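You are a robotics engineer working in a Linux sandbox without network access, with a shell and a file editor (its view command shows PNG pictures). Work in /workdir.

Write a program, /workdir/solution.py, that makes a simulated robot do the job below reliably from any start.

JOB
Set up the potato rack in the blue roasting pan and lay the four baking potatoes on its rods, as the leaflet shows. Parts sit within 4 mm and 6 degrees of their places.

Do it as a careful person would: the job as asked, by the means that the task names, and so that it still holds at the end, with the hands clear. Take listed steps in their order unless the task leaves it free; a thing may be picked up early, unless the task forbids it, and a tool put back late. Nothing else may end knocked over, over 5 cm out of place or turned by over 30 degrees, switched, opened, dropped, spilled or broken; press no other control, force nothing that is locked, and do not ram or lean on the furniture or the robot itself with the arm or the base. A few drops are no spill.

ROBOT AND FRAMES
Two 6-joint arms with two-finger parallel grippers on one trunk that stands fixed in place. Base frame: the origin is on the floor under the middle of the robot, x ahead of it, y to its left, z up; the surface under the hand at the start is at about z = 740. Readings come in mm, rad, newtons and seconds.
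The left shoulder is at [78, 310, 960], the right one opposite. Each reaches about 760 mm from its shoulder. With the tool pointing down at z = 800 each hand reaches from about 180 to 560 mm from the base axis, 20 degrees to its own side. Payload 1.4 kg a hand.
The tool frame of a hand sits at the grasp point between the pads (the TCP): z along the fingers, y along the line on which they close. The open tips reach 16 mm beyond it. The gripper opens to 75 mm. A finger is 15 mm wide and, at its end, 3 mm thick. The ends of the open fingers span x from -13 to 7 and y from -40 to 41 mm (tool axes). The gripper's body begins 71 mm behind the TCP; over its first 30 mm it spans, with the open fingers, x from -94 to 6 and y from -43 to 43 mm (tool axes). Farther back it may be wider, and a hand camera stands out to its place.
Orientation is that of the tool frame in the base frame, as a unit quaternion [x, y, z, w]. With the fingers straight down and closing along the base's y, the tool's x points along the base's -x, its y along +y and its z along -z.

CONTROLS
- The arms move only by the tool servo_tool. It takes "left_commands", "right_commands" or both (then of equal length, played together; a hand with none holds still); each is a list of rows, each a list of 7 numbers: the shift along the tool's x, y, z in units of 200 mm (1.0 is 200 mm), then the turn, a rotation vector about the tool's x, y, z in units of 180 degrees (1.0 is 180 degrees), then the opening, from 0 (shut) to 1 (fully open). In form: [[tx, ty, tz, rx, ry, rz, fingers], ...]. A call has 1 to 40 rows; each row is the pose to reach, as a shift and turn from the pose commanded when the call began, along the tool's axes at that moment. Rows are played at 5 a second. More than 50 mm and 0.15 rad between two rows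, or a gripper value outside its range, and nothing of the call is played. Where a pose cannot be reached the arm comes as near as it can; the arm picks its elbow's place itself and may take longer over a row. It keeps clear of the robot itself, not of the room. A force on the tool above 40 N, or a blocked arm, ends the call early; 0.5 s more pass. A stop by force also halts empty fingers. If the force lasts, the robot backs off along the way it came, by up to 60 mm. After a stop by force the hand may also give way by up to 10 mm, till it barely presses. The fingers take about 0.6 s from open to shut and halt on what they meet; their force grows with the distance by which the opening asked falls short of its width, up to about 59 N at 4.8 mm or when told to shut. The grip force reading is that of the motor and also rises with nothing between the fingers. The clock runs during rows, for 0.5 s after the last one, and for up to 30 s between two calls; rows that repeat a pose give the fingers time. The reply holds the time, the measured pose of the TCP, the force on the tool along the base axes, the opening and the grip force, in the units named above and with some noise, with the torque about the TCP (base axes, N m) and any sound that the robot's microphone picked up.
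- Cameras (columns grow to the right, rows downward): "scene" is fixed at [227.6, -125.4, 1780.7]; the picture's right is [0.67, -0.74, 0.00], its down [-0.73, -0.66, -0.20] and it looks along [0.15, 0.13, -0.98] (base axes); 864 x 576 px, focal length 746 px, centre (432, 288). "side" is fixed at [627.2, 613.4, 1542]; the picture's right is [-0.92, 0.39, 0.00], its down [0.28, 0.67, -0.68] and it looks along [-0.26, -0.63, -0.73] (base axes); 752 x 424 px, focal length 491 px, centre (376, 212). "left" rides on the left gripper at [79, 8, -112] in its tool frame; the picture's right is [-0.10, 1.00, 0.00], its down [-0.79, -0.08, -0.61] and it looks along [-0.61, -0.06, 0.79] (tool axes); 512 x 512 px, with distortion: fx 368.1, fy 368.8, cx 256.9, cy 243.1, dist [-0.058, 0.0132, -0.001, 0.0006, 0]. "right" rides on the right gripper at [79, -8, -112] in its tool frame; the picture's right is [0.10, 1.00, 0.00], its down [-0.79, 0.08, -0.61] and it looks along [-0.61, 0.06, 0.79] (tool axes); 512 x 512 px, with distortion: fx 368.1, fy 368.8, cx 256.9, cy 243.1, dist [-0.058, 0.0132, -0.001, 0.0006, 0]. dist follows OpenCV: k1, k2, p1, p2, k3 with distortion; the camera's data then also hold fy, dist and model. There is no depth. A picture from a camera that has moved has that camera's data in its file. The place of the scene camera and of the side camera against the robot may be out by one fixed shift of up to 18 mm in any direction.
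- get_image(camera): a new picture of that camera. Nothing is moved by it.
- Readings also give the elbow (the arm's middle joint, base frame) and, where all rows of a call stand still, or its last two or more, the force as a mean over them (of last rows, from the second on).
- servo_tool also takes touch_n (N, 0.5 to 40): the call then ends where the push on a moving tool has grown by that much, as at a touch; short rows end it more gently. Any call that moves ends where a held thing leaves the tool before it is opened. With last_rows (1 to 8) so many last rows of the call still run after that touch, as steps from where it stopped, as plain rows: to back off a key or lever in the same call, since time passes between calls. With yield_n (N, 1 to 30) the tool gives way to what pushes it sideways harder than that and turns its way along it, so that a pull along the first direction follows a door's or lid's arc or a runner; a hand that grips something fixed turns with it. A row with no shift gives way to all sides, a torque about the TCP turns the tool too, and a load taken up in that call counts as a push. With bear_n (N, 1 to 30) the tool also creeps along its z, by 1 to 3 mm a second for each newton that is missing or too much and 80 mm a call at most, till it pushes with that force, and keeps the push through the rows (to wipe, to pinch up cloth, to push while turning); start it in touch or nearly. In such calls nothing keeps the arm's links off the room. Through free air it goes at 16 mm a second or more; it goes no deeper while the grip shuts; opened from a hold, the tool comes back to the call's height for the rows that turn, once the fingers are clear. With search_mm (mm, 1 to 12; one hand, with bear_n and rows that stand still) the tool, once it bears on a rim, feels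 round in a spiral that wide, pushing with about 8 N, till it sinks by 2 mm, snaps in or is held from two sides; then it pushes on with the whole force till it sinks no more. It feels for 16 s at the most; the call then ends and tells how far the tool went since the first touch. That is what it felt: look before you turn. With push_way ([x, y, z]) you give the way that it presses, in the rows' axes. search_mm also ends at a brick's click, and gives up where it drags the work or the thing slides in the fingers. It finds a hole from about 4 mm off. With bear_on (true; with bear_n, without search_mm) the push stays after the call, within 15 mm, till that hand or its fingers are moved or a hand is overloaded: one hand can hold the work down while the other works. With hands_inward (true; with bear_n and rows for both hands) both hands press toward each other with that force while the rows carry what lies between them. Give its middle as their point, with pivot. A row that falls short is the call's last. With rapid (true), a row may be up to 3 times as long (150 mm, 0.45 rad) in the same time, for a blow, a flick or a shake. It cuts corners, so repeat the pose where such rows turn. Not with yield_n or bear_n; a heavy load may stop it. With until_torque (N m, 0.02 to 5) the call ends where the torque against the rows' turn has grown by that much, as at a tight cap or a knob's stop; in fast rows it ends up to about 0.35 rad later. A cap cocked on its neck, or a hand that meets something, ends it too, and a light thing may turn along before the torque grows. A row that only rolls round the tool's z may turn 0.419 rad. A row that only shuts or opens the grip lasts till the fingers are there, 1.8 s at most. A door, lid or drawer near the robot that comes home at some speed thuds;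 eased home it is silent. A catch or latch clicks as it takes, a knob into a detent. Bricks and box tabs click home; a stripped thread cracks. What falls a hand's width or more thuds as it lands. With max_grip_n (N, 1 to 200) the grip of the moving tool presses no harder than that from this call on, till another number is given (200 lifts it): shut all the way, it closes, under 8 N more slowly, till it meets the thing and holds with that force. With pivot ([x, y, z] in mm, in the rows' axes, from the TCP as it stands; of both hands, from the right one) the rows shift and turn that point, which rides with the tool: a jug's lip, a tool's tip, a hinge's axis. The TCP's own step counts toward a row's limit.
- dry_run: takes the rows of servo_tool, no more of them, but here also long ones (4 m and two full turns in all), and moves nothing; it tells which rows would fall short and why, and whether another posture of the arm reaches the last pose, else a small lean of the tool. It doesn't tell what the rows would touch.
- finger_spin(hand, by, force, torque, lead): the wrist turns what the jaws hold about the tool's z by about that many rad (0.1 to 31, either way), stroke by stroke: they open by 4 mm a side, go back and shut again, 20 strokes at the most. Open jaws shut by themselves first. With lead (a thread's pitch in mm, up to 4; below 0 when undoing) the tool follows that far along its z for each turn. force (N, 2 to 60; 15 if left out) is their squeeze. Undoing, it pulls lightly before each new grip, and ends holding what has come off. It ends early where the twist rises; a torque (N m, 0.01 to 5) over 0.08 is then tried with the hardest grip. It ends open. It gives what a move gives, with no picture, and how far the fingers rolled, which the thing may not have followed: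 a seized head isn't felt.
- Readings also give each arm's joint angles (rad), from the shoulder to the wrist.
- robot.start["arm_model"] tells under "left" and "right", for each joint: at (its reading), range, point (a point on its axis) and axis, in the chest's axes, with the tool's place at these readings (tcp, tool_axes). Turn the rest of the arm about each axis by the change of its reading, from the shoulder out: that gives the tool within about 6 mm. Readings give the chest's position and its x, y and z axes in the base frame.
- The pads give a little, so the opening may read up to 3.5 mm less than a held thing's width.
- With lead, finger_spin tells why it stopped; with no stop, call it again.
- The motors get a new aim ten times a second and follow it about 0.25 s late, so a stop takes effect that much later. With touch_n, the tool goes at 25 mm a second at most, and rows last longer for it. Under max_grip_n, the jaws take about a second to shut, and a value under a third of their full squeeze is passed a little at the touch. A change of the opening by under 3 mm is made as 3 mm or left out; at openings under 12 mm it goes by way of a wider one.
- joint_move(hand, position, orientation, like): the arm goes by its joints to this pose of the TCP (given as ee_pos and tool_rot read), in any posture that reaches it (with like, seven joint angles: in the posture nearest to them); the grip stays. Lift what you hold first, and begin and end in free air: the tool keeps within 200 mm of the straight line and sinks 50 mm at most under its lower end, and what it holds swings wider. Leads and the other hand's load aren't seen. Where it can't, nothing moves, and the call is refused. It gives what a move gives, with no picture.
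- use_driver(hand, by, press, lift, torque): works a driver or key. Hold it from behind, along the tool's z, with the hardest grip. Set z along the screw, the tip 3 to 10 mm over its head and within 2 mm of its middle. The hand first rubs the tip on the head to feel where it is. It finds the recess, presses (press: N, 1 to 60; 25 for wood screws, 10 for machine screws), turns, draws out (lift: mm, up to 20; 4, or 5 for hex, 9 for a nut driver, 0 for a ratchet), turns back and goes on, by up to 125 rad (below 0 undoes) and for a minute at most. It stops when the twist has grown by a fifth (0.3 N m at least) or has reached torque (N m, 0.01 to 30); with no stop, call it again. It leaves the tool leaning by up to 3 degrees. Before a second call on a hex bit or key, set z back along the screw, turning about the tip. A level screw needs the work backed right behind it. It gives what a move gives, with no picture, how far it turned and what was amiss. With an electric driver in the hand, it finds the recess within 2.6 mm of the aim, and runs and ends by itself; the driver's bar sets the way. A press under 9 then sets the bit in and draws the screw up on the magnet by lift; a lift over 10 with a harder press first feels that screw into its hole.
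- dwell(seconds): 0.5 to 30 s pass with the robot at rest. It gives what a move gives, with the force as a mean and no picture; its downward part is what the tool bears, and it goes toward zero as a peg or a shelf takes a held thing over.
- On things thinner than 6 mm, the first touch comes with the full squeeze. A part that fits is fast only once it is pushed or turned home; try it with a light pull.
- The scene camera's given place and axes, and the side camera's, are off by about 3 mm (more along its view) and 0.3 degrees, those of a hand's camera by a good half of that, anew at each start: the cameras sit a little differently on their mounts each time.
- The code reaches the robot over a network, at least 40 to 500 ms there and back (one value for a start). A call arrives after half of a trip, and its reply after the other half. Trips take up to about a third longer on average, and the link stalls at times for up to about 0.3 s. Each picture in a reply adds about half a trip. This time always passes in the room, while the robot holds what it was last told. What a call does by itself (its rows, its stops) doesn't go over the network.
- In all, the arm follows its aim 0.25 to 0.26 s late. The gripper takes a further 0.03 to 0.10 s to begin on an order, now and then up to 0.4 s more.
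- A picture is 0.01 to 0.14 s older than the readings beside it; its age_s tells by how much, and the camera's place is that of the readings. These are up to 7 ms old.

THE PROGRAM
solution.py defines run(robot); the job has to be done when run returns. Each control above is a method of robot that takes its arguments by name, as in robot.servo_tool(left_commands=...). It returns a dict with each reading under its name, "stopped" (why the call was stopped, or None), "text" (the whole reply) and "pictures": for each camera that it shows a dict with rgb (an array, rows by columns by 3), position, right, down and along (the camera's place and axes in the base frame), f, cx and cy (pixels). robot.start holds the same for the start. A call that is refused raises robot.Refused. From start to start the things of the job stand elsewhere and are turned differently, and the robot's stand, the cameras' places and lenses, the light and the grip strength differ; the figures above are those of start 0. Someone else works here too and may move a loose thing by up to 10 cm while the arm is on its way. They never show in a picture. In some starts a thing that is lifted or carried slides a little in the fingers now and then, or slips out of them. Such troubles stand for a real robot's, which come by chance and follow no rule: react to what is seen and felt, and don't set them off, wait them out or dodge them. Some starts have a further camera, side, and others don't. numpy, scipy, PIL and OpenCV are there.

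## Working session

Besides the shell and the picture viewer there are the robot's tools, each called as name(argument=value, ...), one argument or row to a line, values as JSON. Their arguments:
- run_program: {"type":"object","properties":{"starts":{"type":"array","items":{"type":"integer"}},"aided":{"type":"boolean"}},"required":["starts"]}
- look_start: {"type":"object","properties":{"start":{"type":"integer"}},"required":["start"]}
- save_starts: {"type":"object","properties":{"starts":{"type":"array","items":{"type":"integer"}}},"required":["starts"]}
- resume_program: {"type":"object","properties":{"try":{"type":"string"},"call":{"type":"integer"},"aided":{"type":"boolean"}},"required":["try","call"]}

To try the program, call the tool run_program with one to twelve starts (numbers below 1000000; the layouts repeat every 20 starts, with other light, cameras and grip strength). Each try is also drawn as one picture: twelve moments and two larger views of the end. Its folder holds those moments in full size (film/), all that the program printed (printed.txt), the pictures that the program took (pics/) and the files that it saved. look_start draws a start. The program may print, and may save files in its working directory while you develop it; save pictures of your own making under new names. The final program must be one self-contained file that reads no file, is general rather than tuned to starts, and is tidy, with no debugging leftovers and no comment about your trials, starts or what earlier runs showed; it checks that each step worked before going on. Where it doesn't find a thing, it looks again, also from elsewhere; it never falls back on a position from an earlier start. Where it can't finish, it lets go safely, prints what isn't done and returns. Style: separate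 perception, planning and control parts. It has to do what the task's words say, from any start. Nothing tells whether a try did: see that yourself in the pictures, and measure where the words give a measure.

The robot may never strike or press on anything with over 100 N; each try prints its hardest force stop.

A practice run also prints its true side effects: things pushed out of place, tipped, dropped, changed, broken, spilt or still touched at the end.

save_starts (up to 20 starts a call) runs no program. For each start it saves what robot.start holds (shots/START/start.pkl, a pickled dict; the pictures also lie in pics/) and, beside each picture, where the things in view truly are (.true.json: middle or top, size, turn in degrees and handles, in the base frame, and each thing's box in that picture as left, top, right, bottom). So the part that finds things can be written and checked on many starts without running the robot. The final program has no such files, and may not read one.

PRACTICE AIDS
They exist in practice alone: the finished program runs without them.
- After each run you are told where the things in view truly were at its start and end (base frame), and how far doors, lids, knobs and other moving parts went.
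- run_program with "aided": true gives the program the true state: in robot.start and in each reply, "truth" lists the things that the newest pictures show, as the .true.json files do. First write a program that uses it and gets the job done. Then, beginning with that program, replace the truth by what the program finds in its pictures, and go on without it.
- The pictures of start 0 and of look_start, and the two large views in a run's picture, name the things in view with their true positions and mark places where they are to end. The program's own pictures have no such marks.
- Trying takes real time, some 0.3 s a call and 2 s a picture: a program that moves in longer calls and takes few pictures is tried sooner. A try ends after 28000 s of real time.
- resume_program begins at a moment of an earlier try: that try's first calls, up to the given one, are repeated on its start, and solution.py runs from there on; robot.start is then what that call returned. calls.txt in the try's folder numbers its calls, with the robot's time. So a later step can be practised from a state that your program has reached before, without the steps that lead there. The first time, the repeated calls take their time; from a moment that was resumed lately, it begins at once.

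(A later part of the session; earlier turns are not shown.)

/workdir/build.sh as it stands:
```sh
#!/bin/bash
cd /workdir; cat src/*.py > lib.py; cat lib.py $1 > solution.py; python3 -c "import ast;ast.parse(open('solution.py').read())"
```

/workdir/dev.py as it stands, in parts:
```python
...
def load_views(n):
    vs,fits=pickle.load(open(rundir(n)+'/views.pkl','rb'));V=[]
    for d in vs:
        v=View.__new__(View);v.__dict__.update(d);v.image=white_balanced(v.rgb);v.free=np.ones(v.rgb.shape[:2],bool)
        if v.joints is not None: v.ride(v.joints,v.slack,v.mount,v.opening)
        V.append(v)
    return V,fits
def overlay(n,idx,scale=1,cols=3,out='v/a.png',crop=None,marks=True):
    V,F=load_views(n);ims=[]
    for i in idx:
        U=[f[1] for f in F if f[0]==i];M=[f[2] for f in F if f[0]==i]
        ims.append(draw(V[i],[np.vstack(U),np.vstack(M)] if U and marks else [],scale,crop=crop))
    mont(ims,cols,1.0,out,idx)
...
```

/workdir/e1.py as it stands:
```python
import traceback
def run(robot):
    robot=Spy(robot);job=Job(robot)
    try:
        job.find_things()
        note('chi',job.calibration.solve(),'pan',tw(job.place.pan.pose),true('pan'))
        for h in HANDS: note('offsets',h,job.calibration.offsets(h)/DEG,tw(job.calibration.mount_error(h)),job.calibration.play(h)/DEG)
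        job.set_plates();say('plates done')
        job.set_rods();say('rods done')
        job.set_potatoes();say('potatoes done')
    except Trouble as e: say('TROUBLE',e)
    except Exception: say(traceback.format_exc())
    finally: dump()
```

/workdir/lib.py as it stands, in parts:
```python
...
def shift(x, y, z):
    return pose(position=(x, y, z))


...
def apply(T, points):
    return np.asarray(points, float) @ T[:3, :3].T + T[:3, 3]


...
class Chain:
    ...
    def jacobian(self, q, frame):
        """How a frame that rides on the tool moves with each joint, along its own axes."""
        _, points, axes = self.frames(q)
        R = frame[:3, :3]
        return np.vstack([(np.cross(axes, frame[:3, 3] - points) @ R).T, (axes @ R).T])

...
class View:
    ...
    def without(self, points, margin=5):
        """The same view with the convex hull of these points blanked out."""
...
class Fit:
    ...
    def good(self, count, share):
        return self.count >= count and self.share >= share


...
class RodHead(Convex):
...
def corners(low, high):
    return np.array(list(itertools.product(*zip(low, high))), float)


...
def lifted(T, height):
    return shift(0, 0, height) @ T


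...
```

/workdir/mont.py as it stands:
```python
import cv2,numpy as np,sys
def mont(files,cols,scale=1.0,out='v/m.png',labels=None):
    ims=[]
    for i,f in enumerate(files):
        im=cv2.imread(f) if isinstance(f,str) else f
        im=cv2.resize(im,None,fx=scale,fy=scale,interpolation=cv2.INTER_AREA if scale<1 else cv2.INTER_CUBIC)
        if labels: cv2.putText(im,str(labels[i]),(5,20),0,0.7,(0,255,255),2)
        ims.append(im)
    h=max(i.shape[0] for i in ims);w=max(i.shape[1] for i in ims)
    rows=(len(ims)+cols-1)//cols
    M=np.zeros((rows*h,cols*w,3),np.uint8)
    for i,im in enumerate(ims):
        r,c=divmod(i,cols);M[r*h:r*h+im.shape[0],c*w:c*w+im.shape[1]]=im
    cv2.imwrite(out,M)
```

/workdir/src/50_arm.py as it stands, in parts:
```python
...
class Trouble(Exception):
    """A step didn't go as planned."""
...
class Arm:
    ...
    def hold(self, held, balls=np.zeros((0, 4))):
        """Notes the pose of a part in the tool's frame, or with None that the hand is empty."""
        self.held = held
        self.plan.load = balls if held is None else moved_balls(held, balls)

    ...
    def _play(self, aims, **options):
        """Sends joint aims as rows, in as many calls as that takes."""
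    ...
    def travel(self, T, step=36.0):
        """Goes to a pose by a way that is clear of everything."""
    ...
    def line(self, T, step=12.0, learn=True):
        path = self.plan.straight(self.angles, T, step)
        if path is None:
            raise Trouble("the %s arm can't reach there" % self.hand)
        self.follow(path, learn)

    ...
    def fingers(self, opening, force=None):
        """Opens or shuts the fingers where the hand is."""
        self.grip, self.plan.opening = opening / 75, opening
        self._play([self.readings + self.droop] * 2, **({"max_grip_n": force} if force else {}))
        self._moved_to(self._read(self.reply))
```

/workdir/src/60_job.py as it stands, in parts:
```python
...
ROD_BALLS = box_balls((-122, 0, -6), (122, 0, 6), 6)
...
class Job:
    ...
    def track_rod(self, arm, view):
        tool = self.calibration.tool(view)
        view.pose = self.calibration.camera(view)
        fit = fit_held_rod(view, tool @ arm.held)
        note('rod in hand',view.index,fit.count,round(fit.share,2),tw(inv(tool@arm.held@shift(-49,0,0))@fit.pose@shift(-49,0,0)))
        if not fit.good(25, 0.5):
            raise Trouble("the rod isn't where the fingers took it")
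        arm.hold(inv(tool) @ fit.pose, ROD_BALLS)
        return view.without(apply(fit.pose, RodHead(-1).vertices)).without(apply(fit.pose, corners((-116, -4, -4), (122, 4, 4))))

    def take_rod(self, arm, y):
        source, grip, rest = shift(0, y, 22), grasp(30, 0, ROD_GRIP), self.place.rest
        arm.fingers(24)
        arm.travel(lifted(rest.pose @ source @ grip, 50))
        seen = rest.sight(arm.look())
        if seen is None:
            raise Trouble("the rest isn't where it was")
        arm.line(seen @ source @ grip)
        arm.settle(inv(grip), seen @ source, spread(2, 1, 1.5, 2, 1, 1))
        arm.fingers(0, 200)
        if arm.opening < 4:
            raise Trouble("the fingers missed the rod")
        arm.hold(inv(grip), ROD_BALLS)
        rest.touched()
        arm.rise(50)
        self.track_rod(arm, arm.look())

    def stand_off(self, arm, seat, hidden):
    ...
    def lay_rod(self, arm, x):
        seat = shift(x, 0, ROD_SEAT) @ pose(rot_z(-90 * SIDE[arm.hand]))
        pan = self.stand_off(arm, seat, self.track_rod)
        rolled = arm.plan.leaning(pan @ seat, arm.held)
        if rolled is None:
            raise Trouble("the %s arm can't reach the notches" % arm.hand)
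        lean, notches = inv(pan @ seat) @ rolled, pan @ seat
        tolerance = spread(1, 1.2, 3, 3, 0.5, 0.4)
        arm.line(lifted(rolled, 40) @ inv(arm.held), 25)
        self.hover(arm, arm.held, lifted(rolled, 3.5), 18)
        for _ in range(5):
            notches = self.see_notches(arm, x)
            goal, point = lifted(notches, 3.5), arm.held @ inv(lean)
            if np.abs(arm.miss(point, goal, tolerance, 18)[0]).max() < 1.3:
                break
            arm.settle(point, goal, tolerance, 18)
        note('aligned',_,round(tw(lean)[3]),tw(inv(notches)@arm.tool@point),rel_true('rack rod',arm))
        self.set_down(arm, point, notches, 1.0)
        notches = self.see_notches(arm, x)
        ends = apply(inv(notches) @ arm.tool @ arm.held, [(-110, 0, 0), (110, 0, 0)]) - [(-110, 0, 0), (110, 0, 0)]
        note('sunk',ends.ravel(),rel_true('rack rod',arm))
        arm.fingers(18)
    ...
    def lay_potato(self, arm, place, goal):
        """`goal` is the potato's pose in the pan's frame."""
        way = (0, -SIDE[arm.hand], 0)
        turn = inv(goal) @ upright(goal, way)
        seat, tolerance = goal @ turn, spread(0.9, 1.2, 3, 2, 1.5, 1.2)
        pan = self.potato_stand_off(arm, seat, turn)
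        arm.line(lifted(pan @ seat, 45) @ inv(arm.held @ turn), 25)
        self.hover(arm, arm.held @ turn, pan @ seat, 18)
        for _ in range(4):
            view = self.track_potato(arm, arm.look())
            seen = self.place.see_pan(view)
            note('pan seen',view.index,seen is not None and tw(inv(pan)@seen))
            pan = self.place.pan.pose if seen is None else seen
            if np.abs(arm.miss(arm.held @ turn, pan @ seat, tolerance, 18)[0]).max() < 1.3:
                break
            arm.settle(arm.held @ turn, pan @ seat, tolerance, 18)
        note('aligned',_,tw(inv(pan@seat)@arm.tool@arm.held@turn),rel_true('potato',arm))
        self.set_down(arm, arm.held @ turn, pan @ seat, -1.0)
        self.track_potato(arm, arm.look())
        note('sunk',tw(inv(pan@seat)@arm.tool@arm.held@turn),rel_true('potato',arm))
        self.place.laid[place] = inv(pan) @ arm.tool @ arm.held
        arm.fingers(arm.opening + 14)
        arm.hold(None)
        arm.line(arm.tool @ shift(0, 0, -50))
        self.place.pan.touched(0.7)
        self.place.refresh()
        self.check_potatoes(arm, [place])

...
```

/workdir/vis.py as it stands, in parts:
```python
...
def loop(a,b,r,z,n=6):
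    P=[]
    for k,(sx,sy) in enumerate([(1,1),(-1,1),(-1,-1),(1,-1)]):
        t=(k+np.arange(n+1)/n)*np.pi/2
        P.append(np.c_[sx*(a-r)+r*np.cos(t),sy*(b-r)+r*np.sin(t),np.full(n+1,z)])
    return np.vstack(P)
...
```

```bash
cd /workdir && for s in 8 11; do echo == $s; grep -v "^   fit" runs/014_start$s/log.txt | cut -c1-150 | grep -E "aligned|sank|sunk" | tail -9; done; python3 -c "
import dev,pickle,numpy as np
from mont import mont
import cv2
dev.overlay((14,8),[47,48,49],1,3,'v/a.png');dev.overlay((14,10),[39,40,41],1,3,'v/b.png')
cv2.imwrite('v/a.png',np.vstack([cv2.imread('v/a.png'),cv2.imread('v/b.png')]))
M,F=pickle.load(open('runs/014_start8/moves.pkl','rb'))
k=[i for i,f in enumerate(F) if f['hand']=='right'][-14:-2]
for i in k:
  f=F[i];print(i,f['n'],'want',(f['goal']-f['a0'])/dev.DEG,'miss',(f['a1']-f['goal'])/dev.DEG,f['a1']/dev.DEG)
"
```

```text
== 8
sunk [0.04 0.54 1.49 0.04 1.17 1.22] ('TRUE', array([-56.,   1.,  48.]), 0, 12, 'pan', [575.0, 46.0], -90.0)
aligned 1 -30 [ 1.51 -3.03 18.89 -0.82 -0.56  0.12] ('TRUE', array([57.,  3., 66.]), 0, 40, 'pan', [575.0, 46.0], -90.0)
  sank 18.9 17.0 0.0
sunk [-0.65  0.96  1.62 -0.65  0.93  1.71] ('TRUE', array([54.,  1., 48.]), 0, 39, 'pan', [575.0, 46.0], -90.0)
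aligned 1 -21 [ 2.08 -3.88 17.85 -0.87 -0.51 -0.16] ('TRUE', array([24.,  3., 65.]), 0, 31, 'pan', [575.0, 46.0], -90.0)
  sank 17.9 4.2 0.0
  sank 13.6 0.4 2.0
  sank 13.2 0.5 5.0
sunk [ 2.35 -3.82 15.67  2.34 -5.48 14.6 ] ('TRUE', array([25.,  3., 62.]), 0, 31, 'pan', [575.0, 46.0], -90.0)
== 11
sunk [ 0.    0.46  1.65 -0.    0.42  0.73] ('TRUE', array([-56.05,   1.89,  48.  ]), 0, 9, 'pan', [570.0, -53.0], -85.0)
aligned 1 -24 [ 0.06 -3.15 19.5  -1.25 -0.11 -0.19] ('TRUE', array([57.39,  2.01, 66.  ]), 0, 34, 'pan', [570.0, -53.0], -85.0)
  sank 19.5 17.6 0.0
sunk [-1.5   0.8   2.45 -1.51 -0.23  0.65] ('TRUE', array([54.23,  0.27, 48.  ]), 0, 33, 'pan', [570.0, -53.0], -85.0)
aligned 0 -15 [ 1.98 -5.2  19.31 -1.29 -0.16  0.21] ('TRUE', array([25.43,  3.8 , 66.  ]), 0, 26, 'pan', [570.0, -53.0], -85.0)
  sank 19.3 3.8 0.0
  sank 15.6 0.5 2.0
  sank 15.0 1.0 5.0
sunk [ 1.98 -5.04 16.44  1.95 -5.33 13.04] ('TRUE', array([25.43,  3.8 , 61.  ]), 0, 26, 'pan', [570.0, -53.0], -85.0)
85 5 want [-0.34  8.47  2.65 -9.96 -0.41 -0.61] miss [-0.03  0.15 -0.19  0.15 -0.19 -0.31] [  7.35  31.41 121.99  -3.06  87.49  -4.43]
86 5 want [ 0.   -7.94 -2.61 10.55  0.    0.  ] miss [-0.01 -0.21  0.38  0.57 -0.11 -0.  ] [  7.33  23.25 119.78   8.06  87.27  -4.43]
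87 14 want [ 13.79  28.78 -59.89  32.37 -20.12 -64.4 ] miss [-0.21  0.47  0.07  0.48  0.35 -0.11] [ 20.91  52.5   59.92  40.91  67.5  -68.95]
88 4 want [ 7.72  7.22 -4.68 -8.05  4.52  6.19] miss [-0.13 -0.14  0.79  0.29 -0.03 -0.06] [ 28.46  59.43  56.22  33.03  71.98 -62.82]
89 2 want [ 0.13  1.29  2.26 -6.17  0.03  0.06] miss [ 0.01  0.12  0.02  0.26 -0.    0.45] [ 28.59  60.84  58.5   27.12  72.01 -62.31]
90 1 want [ 0.   -0.41  0.    0.    0.    0.  ] miss [ 0.02  0.29  0.   -0.01  0.06  0.23] [ 28.62  60.79  58.5   27.11  72.12 -62.08]
91 1 want [ 0.   -0.29  0.    0.    0.   -0.26] miss [ 0.03  0.27 -0.07  0.09  0.16  0.09] [ 28.64  60.77  58.43  27.21  72.28 -62.25]
92 7 want [0.   1.57 0.   0.   0.   0.  ] miss [ 0.   -1.02 -0.34  0.25  0.06 -0.  ] [ 28.64  61.32  58.01  27.49  72.4  -62.25]
93 6 want [0.   1.36 0.   0.   0.   0.  ] miss [ 0.   -1.3  -0.05 -0.02  0.12  0.  ] [ 28.64  61.38  57.96  27.47  72.52 -62.25]
94 7 want [0.   1.61 0.   0.   0.   0.  ] miss [ 0.   -1.47 -0.15  0.    0.04  0.  ] [ 28.64  61.52  57.81  27.47  72.56 -62.25]
95 3 want [-0.99 -6.29  6.42  0.14 -0.54 -0.87] miss [ 0.04 -0.71  0.13 -0.51 -0.16 -0.06] [ 27.7   54.39  64.28  27.13  71.92 -63.11]
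96 2 want [-2.42 -6.77  7.24  0.21 -1.35 -2.12] miss [-0.04 -0.27  0.32 -0.41 -0.18 -0.23] [ 25.24  47.35  71.84  26.93  70.39 -65.46]
```

View /workdir/v/a.png

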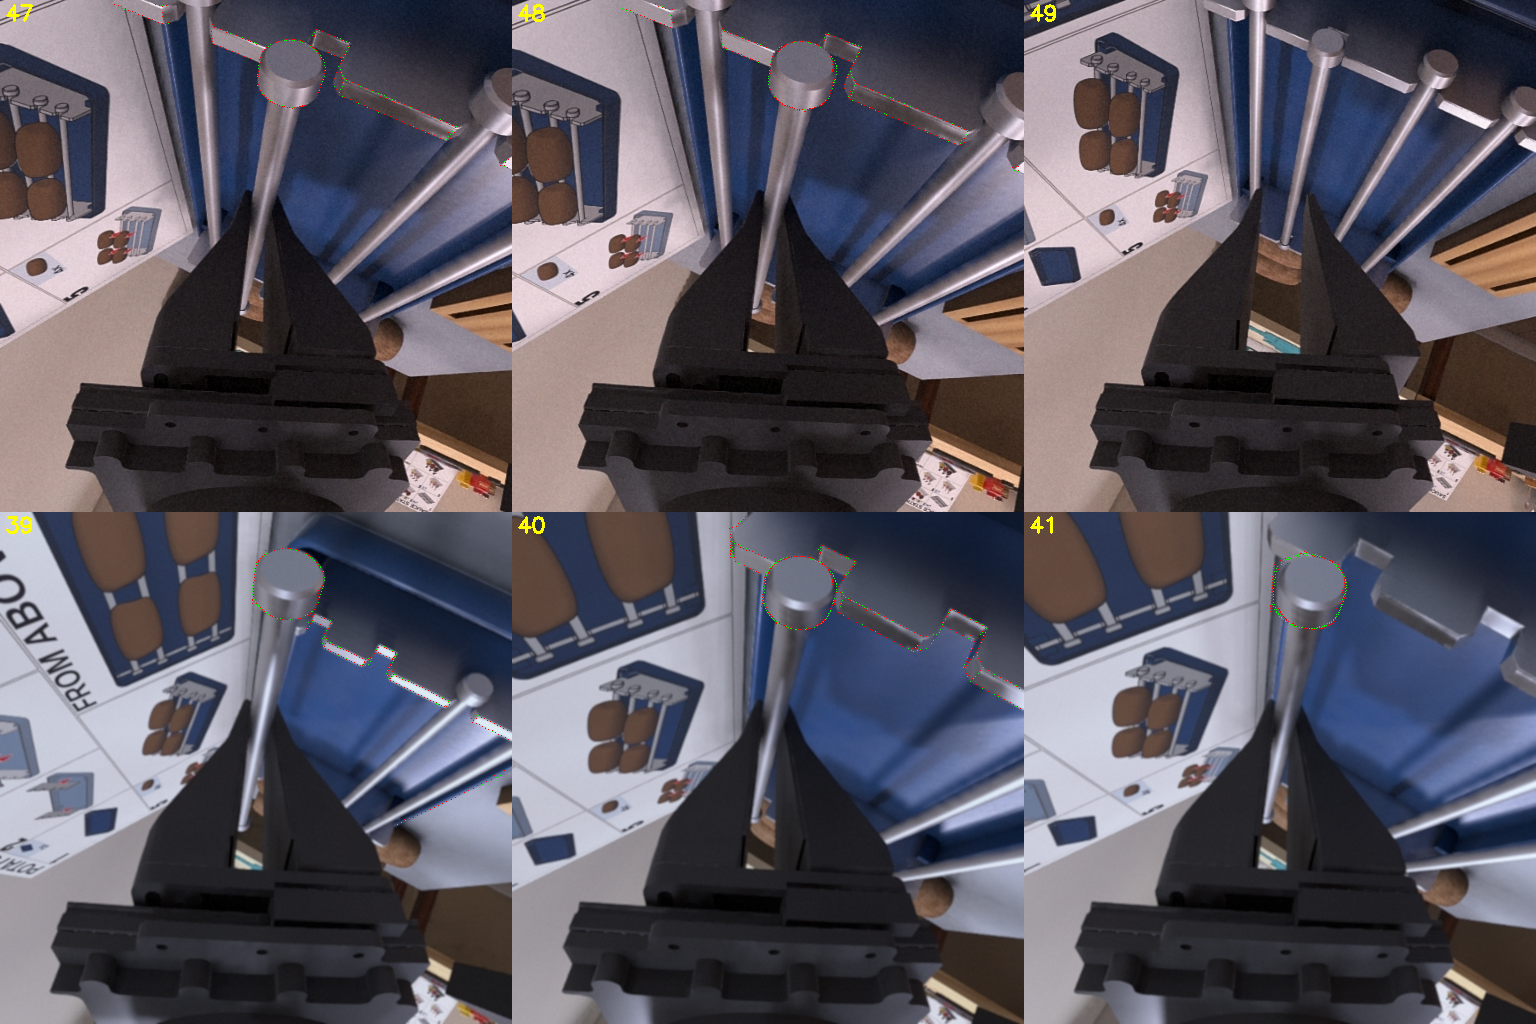

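```bash
cd /workdir && python3 - <<'E'
p='src/60_job.py';s=open(p).read()
s=s.replace("""        if not fit.good(25, 0.5):
            raise Trouble("the rod isn't where the fingers took it")
        arm.hold(inv(tool) @ fit.pose, ROD_BALLS)
        return view.without(apply(fit.pose, RodHead(-1).vertices)).without(apply(fit.pose, corners((-116, -4, -4), (122, 4, 4))))
""","""        if arm.opening < 4:
            raise Trouble("the rod has left the fingers")
        if fit.good(25, 0.55):
            arm.hold(inv(tool) @ fit.pose, ROD_BALLS)
        rod = tool @ arm.held
        return view.without(apply(rod, RodHead(-1).vertices)).without(apply(rod, corners((-116, -4, -4), (122, 4, 4))))
""")
s=s.replace("""            goal, point = lifted(notches, 3.5), arm.held @ inv(lean)
""","""            point = arm.held @ inv(lean)
            arc = arm.chain.jacobian(arm.angles, notches)[:3, 1]
            goal = notches @ shift(-10 * arc[0] / arc[2], 0, 3.5)
""")
s=s.replace("arm.line(lifted(rolled, 40) @ inv(arm.held), 25)","arm.travel(lifted(rolled, 30) @ inv(arm.held), 25)")
s=s.replace("arm.line(lifted(pan @ seat, 45) @ inv(arm.held @ turn), 25)","arm.travel(lifted(pan @ seat, 28) @ inv(arm.held @ turn), 25)")
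open(p,'w').write(s)
p='src/50_arm.py';s=open(p).read()
s=s.replace("""        self.grip, self.plan.opening = opening / 75, opening
        self._play([self.readings + self.droop] * 2, **({"max_grip_n": force} if force else {}))
""","""        self.grip, self.plan.opening = opening / 75, opening
        self._play([self.readings + self.droop] * (7 if force and force < 100 else 2), **({"max_grip_n": force} if force else {}))
""")
open(p,'w').write(s)
E
cat dbg.py e1.py > extra.py; ./build.sh extra.py
```

```text
(no output)
```

run_program(
  starts=[7,8,11],
  aided=true,
)

```text
start 7: the program ran to its end; ended at 361 s after 232 calls; force stops 0; side effects: none; picture: runs/015_start7/film.png
truly, at the start (base frame, mm): roasting pan middle [574.0, -107.0, 754.0], turned -94.0 degrees; notched plate middle [384.0, -150.0, 772.0], turned -85.0 degrees; notched plate middle [432.0, -146.0, 772.0], turned -85.0 degrees; rack rod middle [517.0, -319.0, 762.0], turned -3.0 degrees; rack rod middle [516.0, -352.0, 762.0], turned -3.0 degrees; rack rod middle [514.0, -384.0, 762.0], turned -3.0 degrees; rack rod middle [512.0, -417.0, 762.0], turned -3.0 degrees; baking potato middle [484.0, 90.0, 760.0], turned -6.0 degrees; baking potato middle [486.0, 188.0, 760.0], turned 175.0 degrees; baking potato middle [611.0, 100.0, 760.0], turned -178.0 degrees; baking potato middle [610.0, 178.0, 760.0], turned 7.0 degrees; plate holder middle [408.0, -148.0, 749.0], turned -85.0 degrees; rod rest middle [515.0, -369.0, 751.0], turned -93.0 degrees; spacer sleeve middle [430.0, -580.0, 761.0], turned -90.0 degrees; ricing disc middle [530.0, -550.0, 761.0], turned -90.0 degrees; disc rest middle [530.0, -550.0, 750.0], turned -90.0 degrees
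truly, at the end (base frame, mm): roasting pan middle [574.0, -107.0, 754.0], turned -94.0 degrees; notched plate middle [581.0, 2.0, 770.0], turned -4.0 degrees; notched plate middle [566.0, -217.0, 770.0], turned 176.0 degrees; rack rod middle [553.0, -106.0, 788.0], turned 86.0 degrees; rack rod middle [518.0, -103.0, 788.0], turned 86.0 degrees; rack rod middle [629.0, -111.0, 788.0], turned 86.0 degrees; rack rod middle [594.0, -109.0, 788.0], turned 86.0 degrees; baking potato middle [617.0, -61.0, 808.0], turned 82.0 degrees; baking potato middle [540.0, -52.0, 808.0], turned 86.0 degrees; baking potato middle [611.0, 100.0, 760.0], turned -178.0 degrees; baking potato middle [610.0, 178.0, 760.0], turned 7.0 degrees; plate holder middle [406.0, -145.0, 749.0], turned -85.0 degrees; rack leaflet middle [786.0, -100.0, 873.0], turned -90.0 degrees; spacer sleeve middle [430.0, -580.0, 761.0], turned -90.0 degrees; rod rest middle [515.0, -369.0, 751.0], turned -93.0 degrees; spacer sleeve middle [430.0, -650.0, 761.0], turned -90.0 degrees
plates done
rods done
TROUBLE the pan isn't where it was

start 8: the program ran to its end; ended at 276 s after 180 calls; force stops 0; side effects: roast potato1 is still touched; picture: runs/015_start8/film.png
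truly, at the start (base frame, mm): roasting pan middle [575.0, 46.0, 754.0], turned -90.0 degrees; notched plate middle [399.0, 46.0, 772.0], turned -98.0 degrees; notched plate middle [446.0, 40.0, 772.0], turned -98.0 degrees; rack rod middle [489.0, -138.0, 762.0], turned 11.0 degrees; rack rod middle [495.0, -170.0, 762.0], turned 11.0 degrees; rack rod middle [502.0, -203.0, 762.0], turned 11.0 degrees; rack rod middle [508.0, -235.0, 762.0], turned 11.0 degrees; baking potato middle [484.0, 240.0, 760.0], turned -6.0 degrees; baking potato middle [486.0, 338.0, 760.0], turned 175.0 degrees; baking potato middle [611.0, 250.0, 760.0], turned -178.0 degrees; baking potato middle [610.0, 328.0, 760.0], turned 7.0 degrees; spacer sleeve middle [430.0, -430.0, 761.0], turned -90.0 degrees; spacer sleeve middle [430.0, -500.0, 761.0], turned -90.0 degrees; ricing disc middle [530.0, -400.0, 761.0], turned -90.0 degrees; press plunger middle [530.0, -500.0, 797.0], turned -90.0 degrees; disc rest middle [530.0, -400.0, 750.0], turned -90.0 degrees
truly, at the end (base frame, mm): roasting pan middle [575.0, 46.0, 754.0], turned -90.0 degrees; notched plate middle [573.0, 156.0, 770.0], turned 0.0 degrees; notched plate middle [575.0, -64.0, 770.0], turned -180.0 degrees; rack rod middle [553.0, 45.0, 788.0], turned 90.0 degrees; rack rod middle [519.0, 45.0, 788.0], turned 90.0 degrees; rack rod middle [629.0, 46.0, 788.0], turned 90.0 degrees; rack rod middle [595.0, 45.0, 788.0], turned 90.0 degrees; baking potato middle [484.0, 240.0, 760.0], turned -6.0 degrees; baking potato middle [611.0, 58.0, 868.0], turned 92.0 degrees; baking potato middle [611.0, 250.0, 760.0], turned -178.0 degrees; baking potato middle [610.0, 328.0, 760.0], turned 7.0 degrees; rack leaflet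 middle [782.0, 21.0, 873.0], turned -89.0 degrees; plate holder middle [421.0, 43.0, 749.0], turned -98.0 degrees; spacer sleeve middle [430.0, -430.0, 761.0], turned -90.0 degrees; spacer sleeve middle [430.0, -500.0, 761.0], turned -90.0 degrees; rod rest middle [499.0, -188.0, 751.0], turned -78.0 degrees
plates done
rods done
TROUBLE no free way for the left arm

start 11: the program ran to its end; ended at 347 s after 232 calls; force stops 0; side effects: roast potato3 is still touched; picture: runs/015_start11/film.png
truly, at the start (base frame, mm): roasting pan middle [570.0, -53.0, 754.0], turned -85.0 degrees; notched plate middle [393.0, 1.0, 772.0], turned -92.0 degrees; notched plate middle [441.0, -1.0, 772.0], turned -92.0 degrees; rack rod middle [477.0, -235.0, 762.0], turned -3.0 degrees; rack rod middle [476.0, -268.0, 762.0], turned -3.0 degrees; rack rod middle [474.0, -301.0, 762.0], turned -3.0 degrees; rack rod middle [473.0, -334.0, 762.0], turned -3.0 degrees; baking potato middle [484.0, 140.0, 760.0], turned -6.0 degrees; baking potato middle [486.0, 238.0, 760.0], turned 175.0 degrees; baking potato middle [611.0, 150.0, 760.0], turned -178.0 degrees; baking potato middle [610.0, 228.0, 760.0], turned 7.0 degrees; spacer sleeve middle [430.0, -530.0, 761.0], turned -90.0 degrees; spacer sleeve middle [430.0, -600.0, 761.0], turned -90.0 degrees; ricing disc middle [530.0, -500.0, 761.0], turned -90.0 degrees; disc rest middle [530.0, -500.0, 750.0], turned -90.0 degrees; press plunger middle [530.0, -600.0, 797.0], turned -90.0 degrees
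truly, at the end (base frame, mm): roasting pan middle [570.0, -53.0, 754.0], turned -85.0 degrees; notched plate middle [560.0, 57.0, 770.0], turned 5.0 degrees; notched plate middle [580.0, -162.0, 770.0], turned -175.0 degrees; rack rod middle [549.0, -54.0, 788.0], turned 95.0 degrees; rack rod middle [515.0, -57.0, 788.0], turned 95.0 degrees; rack rod middle [625.0, -47.0, 788.0], turned 95.0 degrees; rack rod middle [590.0, -49.0, 788.0], turned 95.0 degrees; baking potato middle [484.0, 140.0, 760.0], turned -6.0 degrees; baking potato middle [486.0, 238.0, 760.0], turned 175.0 degrees; baking potato middle [606.0, 3.0, 807.0], turned 92.0 degrees; baking potato middle [522.0, -6.0, 852.0], turned -85.0 degrees; plate holder middle [415.0, 1.0, 749.0], turned -92.0 degrees; rack leaflet middle [786.0, -50.0, 873.0], turned -90.0 degrees; rod rest middle [475.0, -285.0, 751.0], turned -93.0 degrees
plates done
rods done
TROUBLE the potato isn't where the fingers took it
```

```bash
cd /workdir && for s in 7 8 11; do echo == $s; grep -v "^   fit" runs/015_start$s/log.txt | sed -n '/rods done/,$p' | grep -v inspect | cut -c1-140 | sed "s/array//; s/, 'pan'.*//"; done
```

```text
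== 7
rods done
MOVE right 1 (38, 52) [ 0. -0. -0.  0. -0.  0.] [ -3.71   1.23   5.81 -11.69 -31.88   3.35] 1.9
potato seen 54 67 0.77 [-1.63  6.6   4.87 -0.19 -0.83 -0.25]
grasp [ 0.48 -0.57  1.63 -0.11  0.   -0.11]
width 51.6 14.9
potato in hand 55 77 0.83 [-3.13  0.41 -0.13  0.53 -2.28  0.7 ]
potato in hand 56 58 0.63 [-0.29  1.38  1.57  0.28 -2.79  3.63]
pan seen 56 [ 0.12  1.24  0.76  0.11 -0.05  0.06]
potato in hand 57 64 0.7 [ 0.81 -1.14 -1.68 -0.04  2.71 -3.03]
pan seen 57 False
potato in hand 58 60 0.66 [-0.39 -0.06  0.28 -0.04  0.15 -0.2 ]
pan seen 58 False
aligned 1 [ 0.94 -4.32 18.49 -1.13  0.09 -0.54] ('TRUE', ([40.47, 51.95, 81.  ]), -1, 1
  sank 18.5 13.4 0.0
  sank 5.1 -0.0 2.0
  sank 5.1 1.6 5.0
potato in hand 59 59 0.64 [ 0.23 -0.13 -0.44 -1.31  0.26 -0.53]
sunk [ 0.64 -3.36  3.28 -1.6   0.77 -1.06] ('TRUE', ([39.55, 50.88, 69.  ]), -1, 1
laid 60 (38, 52) 50 0.82 [-2.36 -0.07  3.52 -3.42 -0.61 -6.8 ] ('TRUE', ([ 1.69, -3.11,  0.  ]), -4, 6)
MOVE left 2 (-38, 52) [ 0.  0.  0. -0. -0. -0.] [ -3.71  -1.23   5.81  11.69 -31.88  -3.35] 8.0
potato seen 61 76 0.78 [ 0.3   0.37  0.06  0.   -1.15  0.12]
grasp [ 1.21  0.03  0.97 -0.15  0.26  0.15]
width 51.9 15.1
potato in hand 62 84 0.97 [-0.56 -0.   -0.7  -0.38  2.55 -0.41]
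potato in hand 63 53 0.6 [-0.77 -0.18 -0.39 -0.8   0.11 -0.06]
pan seen 63 False
potato in hand 64 77 0.89 [ 0.66  0.06  0.97  0.35 -1.42  0.37]
pan seen 64 False
potato in hand 65 61 0.7 [-0.15 -0.54  0.89 -0.67  2.15  1.04]
pan seen 65 False
aligned 1 [ 1.88  4.09 17.95  1.43 -1.95  1.17] ('TRUE', ([-36.62,  50.57,  82.  ]), 1, 4
  sank 17.9 13.3 0.0
  sank 4.6 0.5 2.0
  sank 4.1 -0.0 5.0
potato in hand 66 81 0.93 [ 0.51  0.55 -0.52  0.19 -2.53 -1.17]
sunk [0.49 1.93 3.14 0.11 1.24 0.02] ('TRUE', ([-37.68,  51.5 ,  69.  ]), 1, 4
TROUBLE the pan isn't where it was
== 8
rods done
MOVE left 2 (38, -52) [-0.  0.  0. -0. -0.  0.] [ -3.71  -1.83   5.65  17.53 -31.73  -5.03] 2.0
potato seen 52 77 0.84 [-0.87  0.89  2.81 -0.13 -0.08 -0.04]
grasp [ 1.63 -1.42 -0.1   0.05  0.3  -0.11]
width 50.8 14.6
potato in hand 53 82 0.9 [ 1.53 -1.59 -2.15 -1.3   2.04 -0.07]
potato in hand 54 74 0.83 [-1.31 -0.09 -0.95 -0.46  1.05 -0.49]
pan seen 54 [-0.52 -0.8   0.43 -0.08  0.02 -0.03]
TROUBLE no free way for the left arm
== 11
rods done
MOVE left 2 (38, 52) [ 0.  0.  0. -0.  0. -0.] [ -3.71  -1.83   5.65  17.53 -31.73  -5.03] 2.2
potato seen 51 102 0.95 [-0.56  0.61  0.61  0.18  0.96 -0.34]
grasp [ 1.22  0.11  0.32 -0.25 -0.02  0.07]
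width 50.8 16.4
potato in hand 52 75 0.89 [-1.24  0.32 -0.95 -1.48  2.32 -0.46]
potato in hand 53 75 0.87 [ 0.19 -0.08  0.22 -0.31  0.08  0.06]
pan seen 53 [ 0.78  0.14  0.44 -0.01 -0.08  0.05]
potato in hand 54 69 0.82 [-0.37  0.22  0.17 -0.39  0.17 -0.26]
pan seen 54 False
potato in hand 55 71 0.84 [ 0.11 -0.01  0.19 -0.12 -0.09 -0.23]
pan seen 55 [ 1.02  0.03  0.83 -0.04 -0.12 -0.01]
aligned 1 [ 2.45  3.61 18.9   1.62 -0.77 -0.09] ('TRUE', ([42.74, 52.47, 86.  ]), 2, 4
  sank 18.9 16.8 0.0
  sank 2.1 -0.1 2.0
  sank 2.2 0.1 5.0
potato in hand 56 63 0.76 [ 1.01 -0.01  1.16  2.67 -1.27  1.15]
sunk [ 1.88  2.05  3.31 -2.26  0.86  0.87] ('TRUE', ([40.66, 51.65, 70.  ]), 1, 4
laid 57 (38, 52) 56 0.73 [-0.06  1.2   3.03  4.36  3.05 -3.46] ('TRUE', ([ 1.75,  0.74, -1.  ]), -4, 11)
MOVE left 0 (-38, 52) [-0.  0.  0.  0.  0.  0.] [ -4.31   0.29   5.51  -2.89 -37.99   0.99] 1.7
potato seen 58 79 0.99 [-0.01  0.71  0.37  0.16 -0.45  0.4 ]
grasp [-0.39  0.15  0.45 -0.02 -0.12  0.01]
width 52.4 14.0
potato in hand 59 78 0.85 [-0.85  0.16  0.01 -0.29 -1.24  0.44]
potato in hand 60 76 0.82 [ 0.13 -0.1   0.21  0.25  0.09 -0.06]
pan seen 60 False
potato in hand 61 81 0.88 [-0.69  0.    0.66  1.77  0.77 -0.67]
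pan seen 61 False
potato in hand 62 84 0.91 [ 0.02 -0.08 -0.09  0.38  0.04 -0.09]
pan seen 62 False
aligned 1 [ 1.96  4.67 18.32  3.37 -0.21  0.22] ('TRUE', ([-33.5 ,  53.12,  82.  ]), 1, 1
  sank 18.3 13.3 0.0
  sank 5.0 0.7 2.0
  sank 4.3 -0.2 5.0
potato in hand 63 71 0.8 [-0.08 -0.08  0.3   0.33  3.37 -0.51]
sunk [ 1.6   1.93  4.38  2.59  3.39 -0.37] ('TRUE', ([-35.49,  53.3 ,  70.  ]), 1, 3
laid 64 (-38, 52) 70 0.93 [ 0.89  0.87  2.81  6.64  5.33 -0.2 ] ('TRUE', ([0.52, 1.47, 0.  ]), 0, 5)
MOVE right (-38, 52) (38, -52) [ 0.  0.  0. -0. -0.  0.] [ -2.96   1.96   6.03 -17.71 -24.79   3.93] 0.2
potato seen 65 88 0.85 [-2.09 -0.71  0.21  0.19  0.72 -0.62]
grasp [ 1.22  1.06 -0.79 -0.19  0.02 -0.  ]
width 50.0 14.8
potato in hand 66 40 0.43 [ 0.66  0.09  1.1   1.35 -0.33  0.31]
TROUBLE the potato isn't where the fingers took it
```

```bash
cd /workdir && python3 -c "
import dev,pickle,numpy as np
import cv2
dev.overlay((15,7),[56,58,60,67],1,4,'v/a.png');dev.overlay((15,11),[57,62,64,66],1,4,'v/b.png')
im=np.vstack([cv2.imread('v/a.png')[:400],cv2.imread('v/b.png')[:400]]);cv2.imwrite('v/a.png',im)
"
```

```text
(no output)
```

View /workdir/v/a.png

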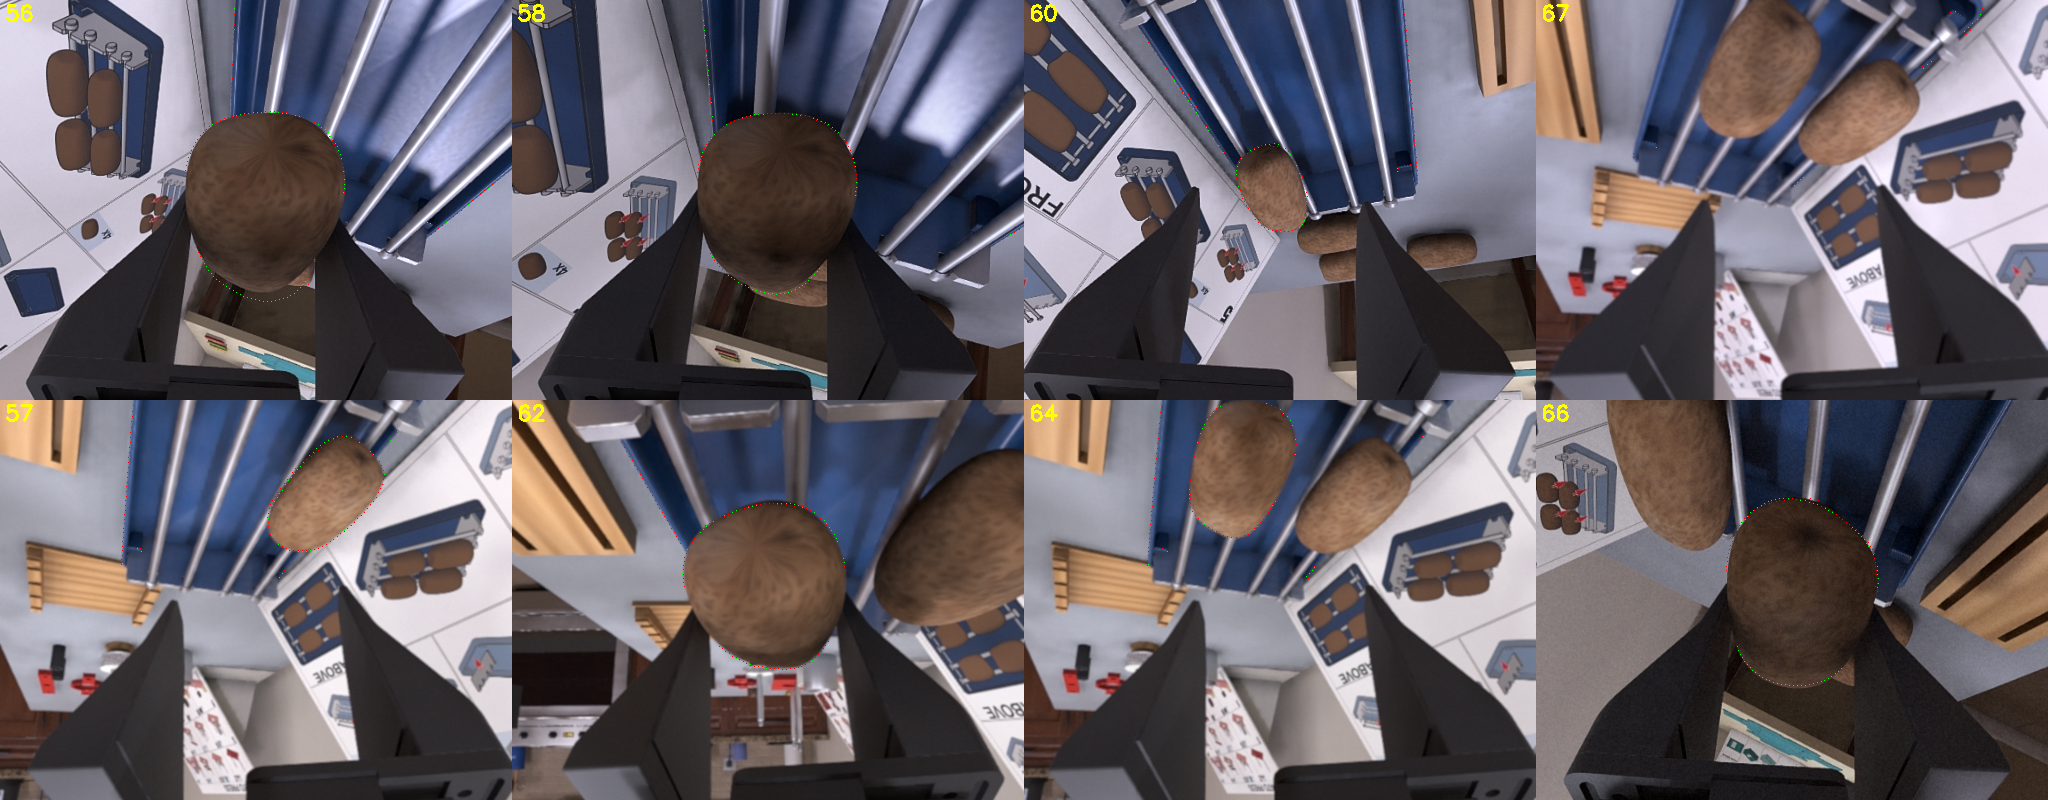

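```bash
cd /workdir
python3 - <<'E'
import dev,cv2,numpy as np
ims=[]
for run,idx in (((15,7),(54,55,58)),((15,11),(51,52,66))):
    V,F=dev.load_views(run)
    for i in idx:
        g=np.log(V[i].image.mean(2)+20);h=cv2.GaussianBlur(g,(0,0),1.3)-cv2.GaussianBlur(g,(0,0),6)
        ims.append(np.clip(128+h*1500,0,255).astype(np.uint8)[0:320,120:400])
cv2.imwrite('v/a.png',np.hstack(ims))
E
```

```text
(no output)
```

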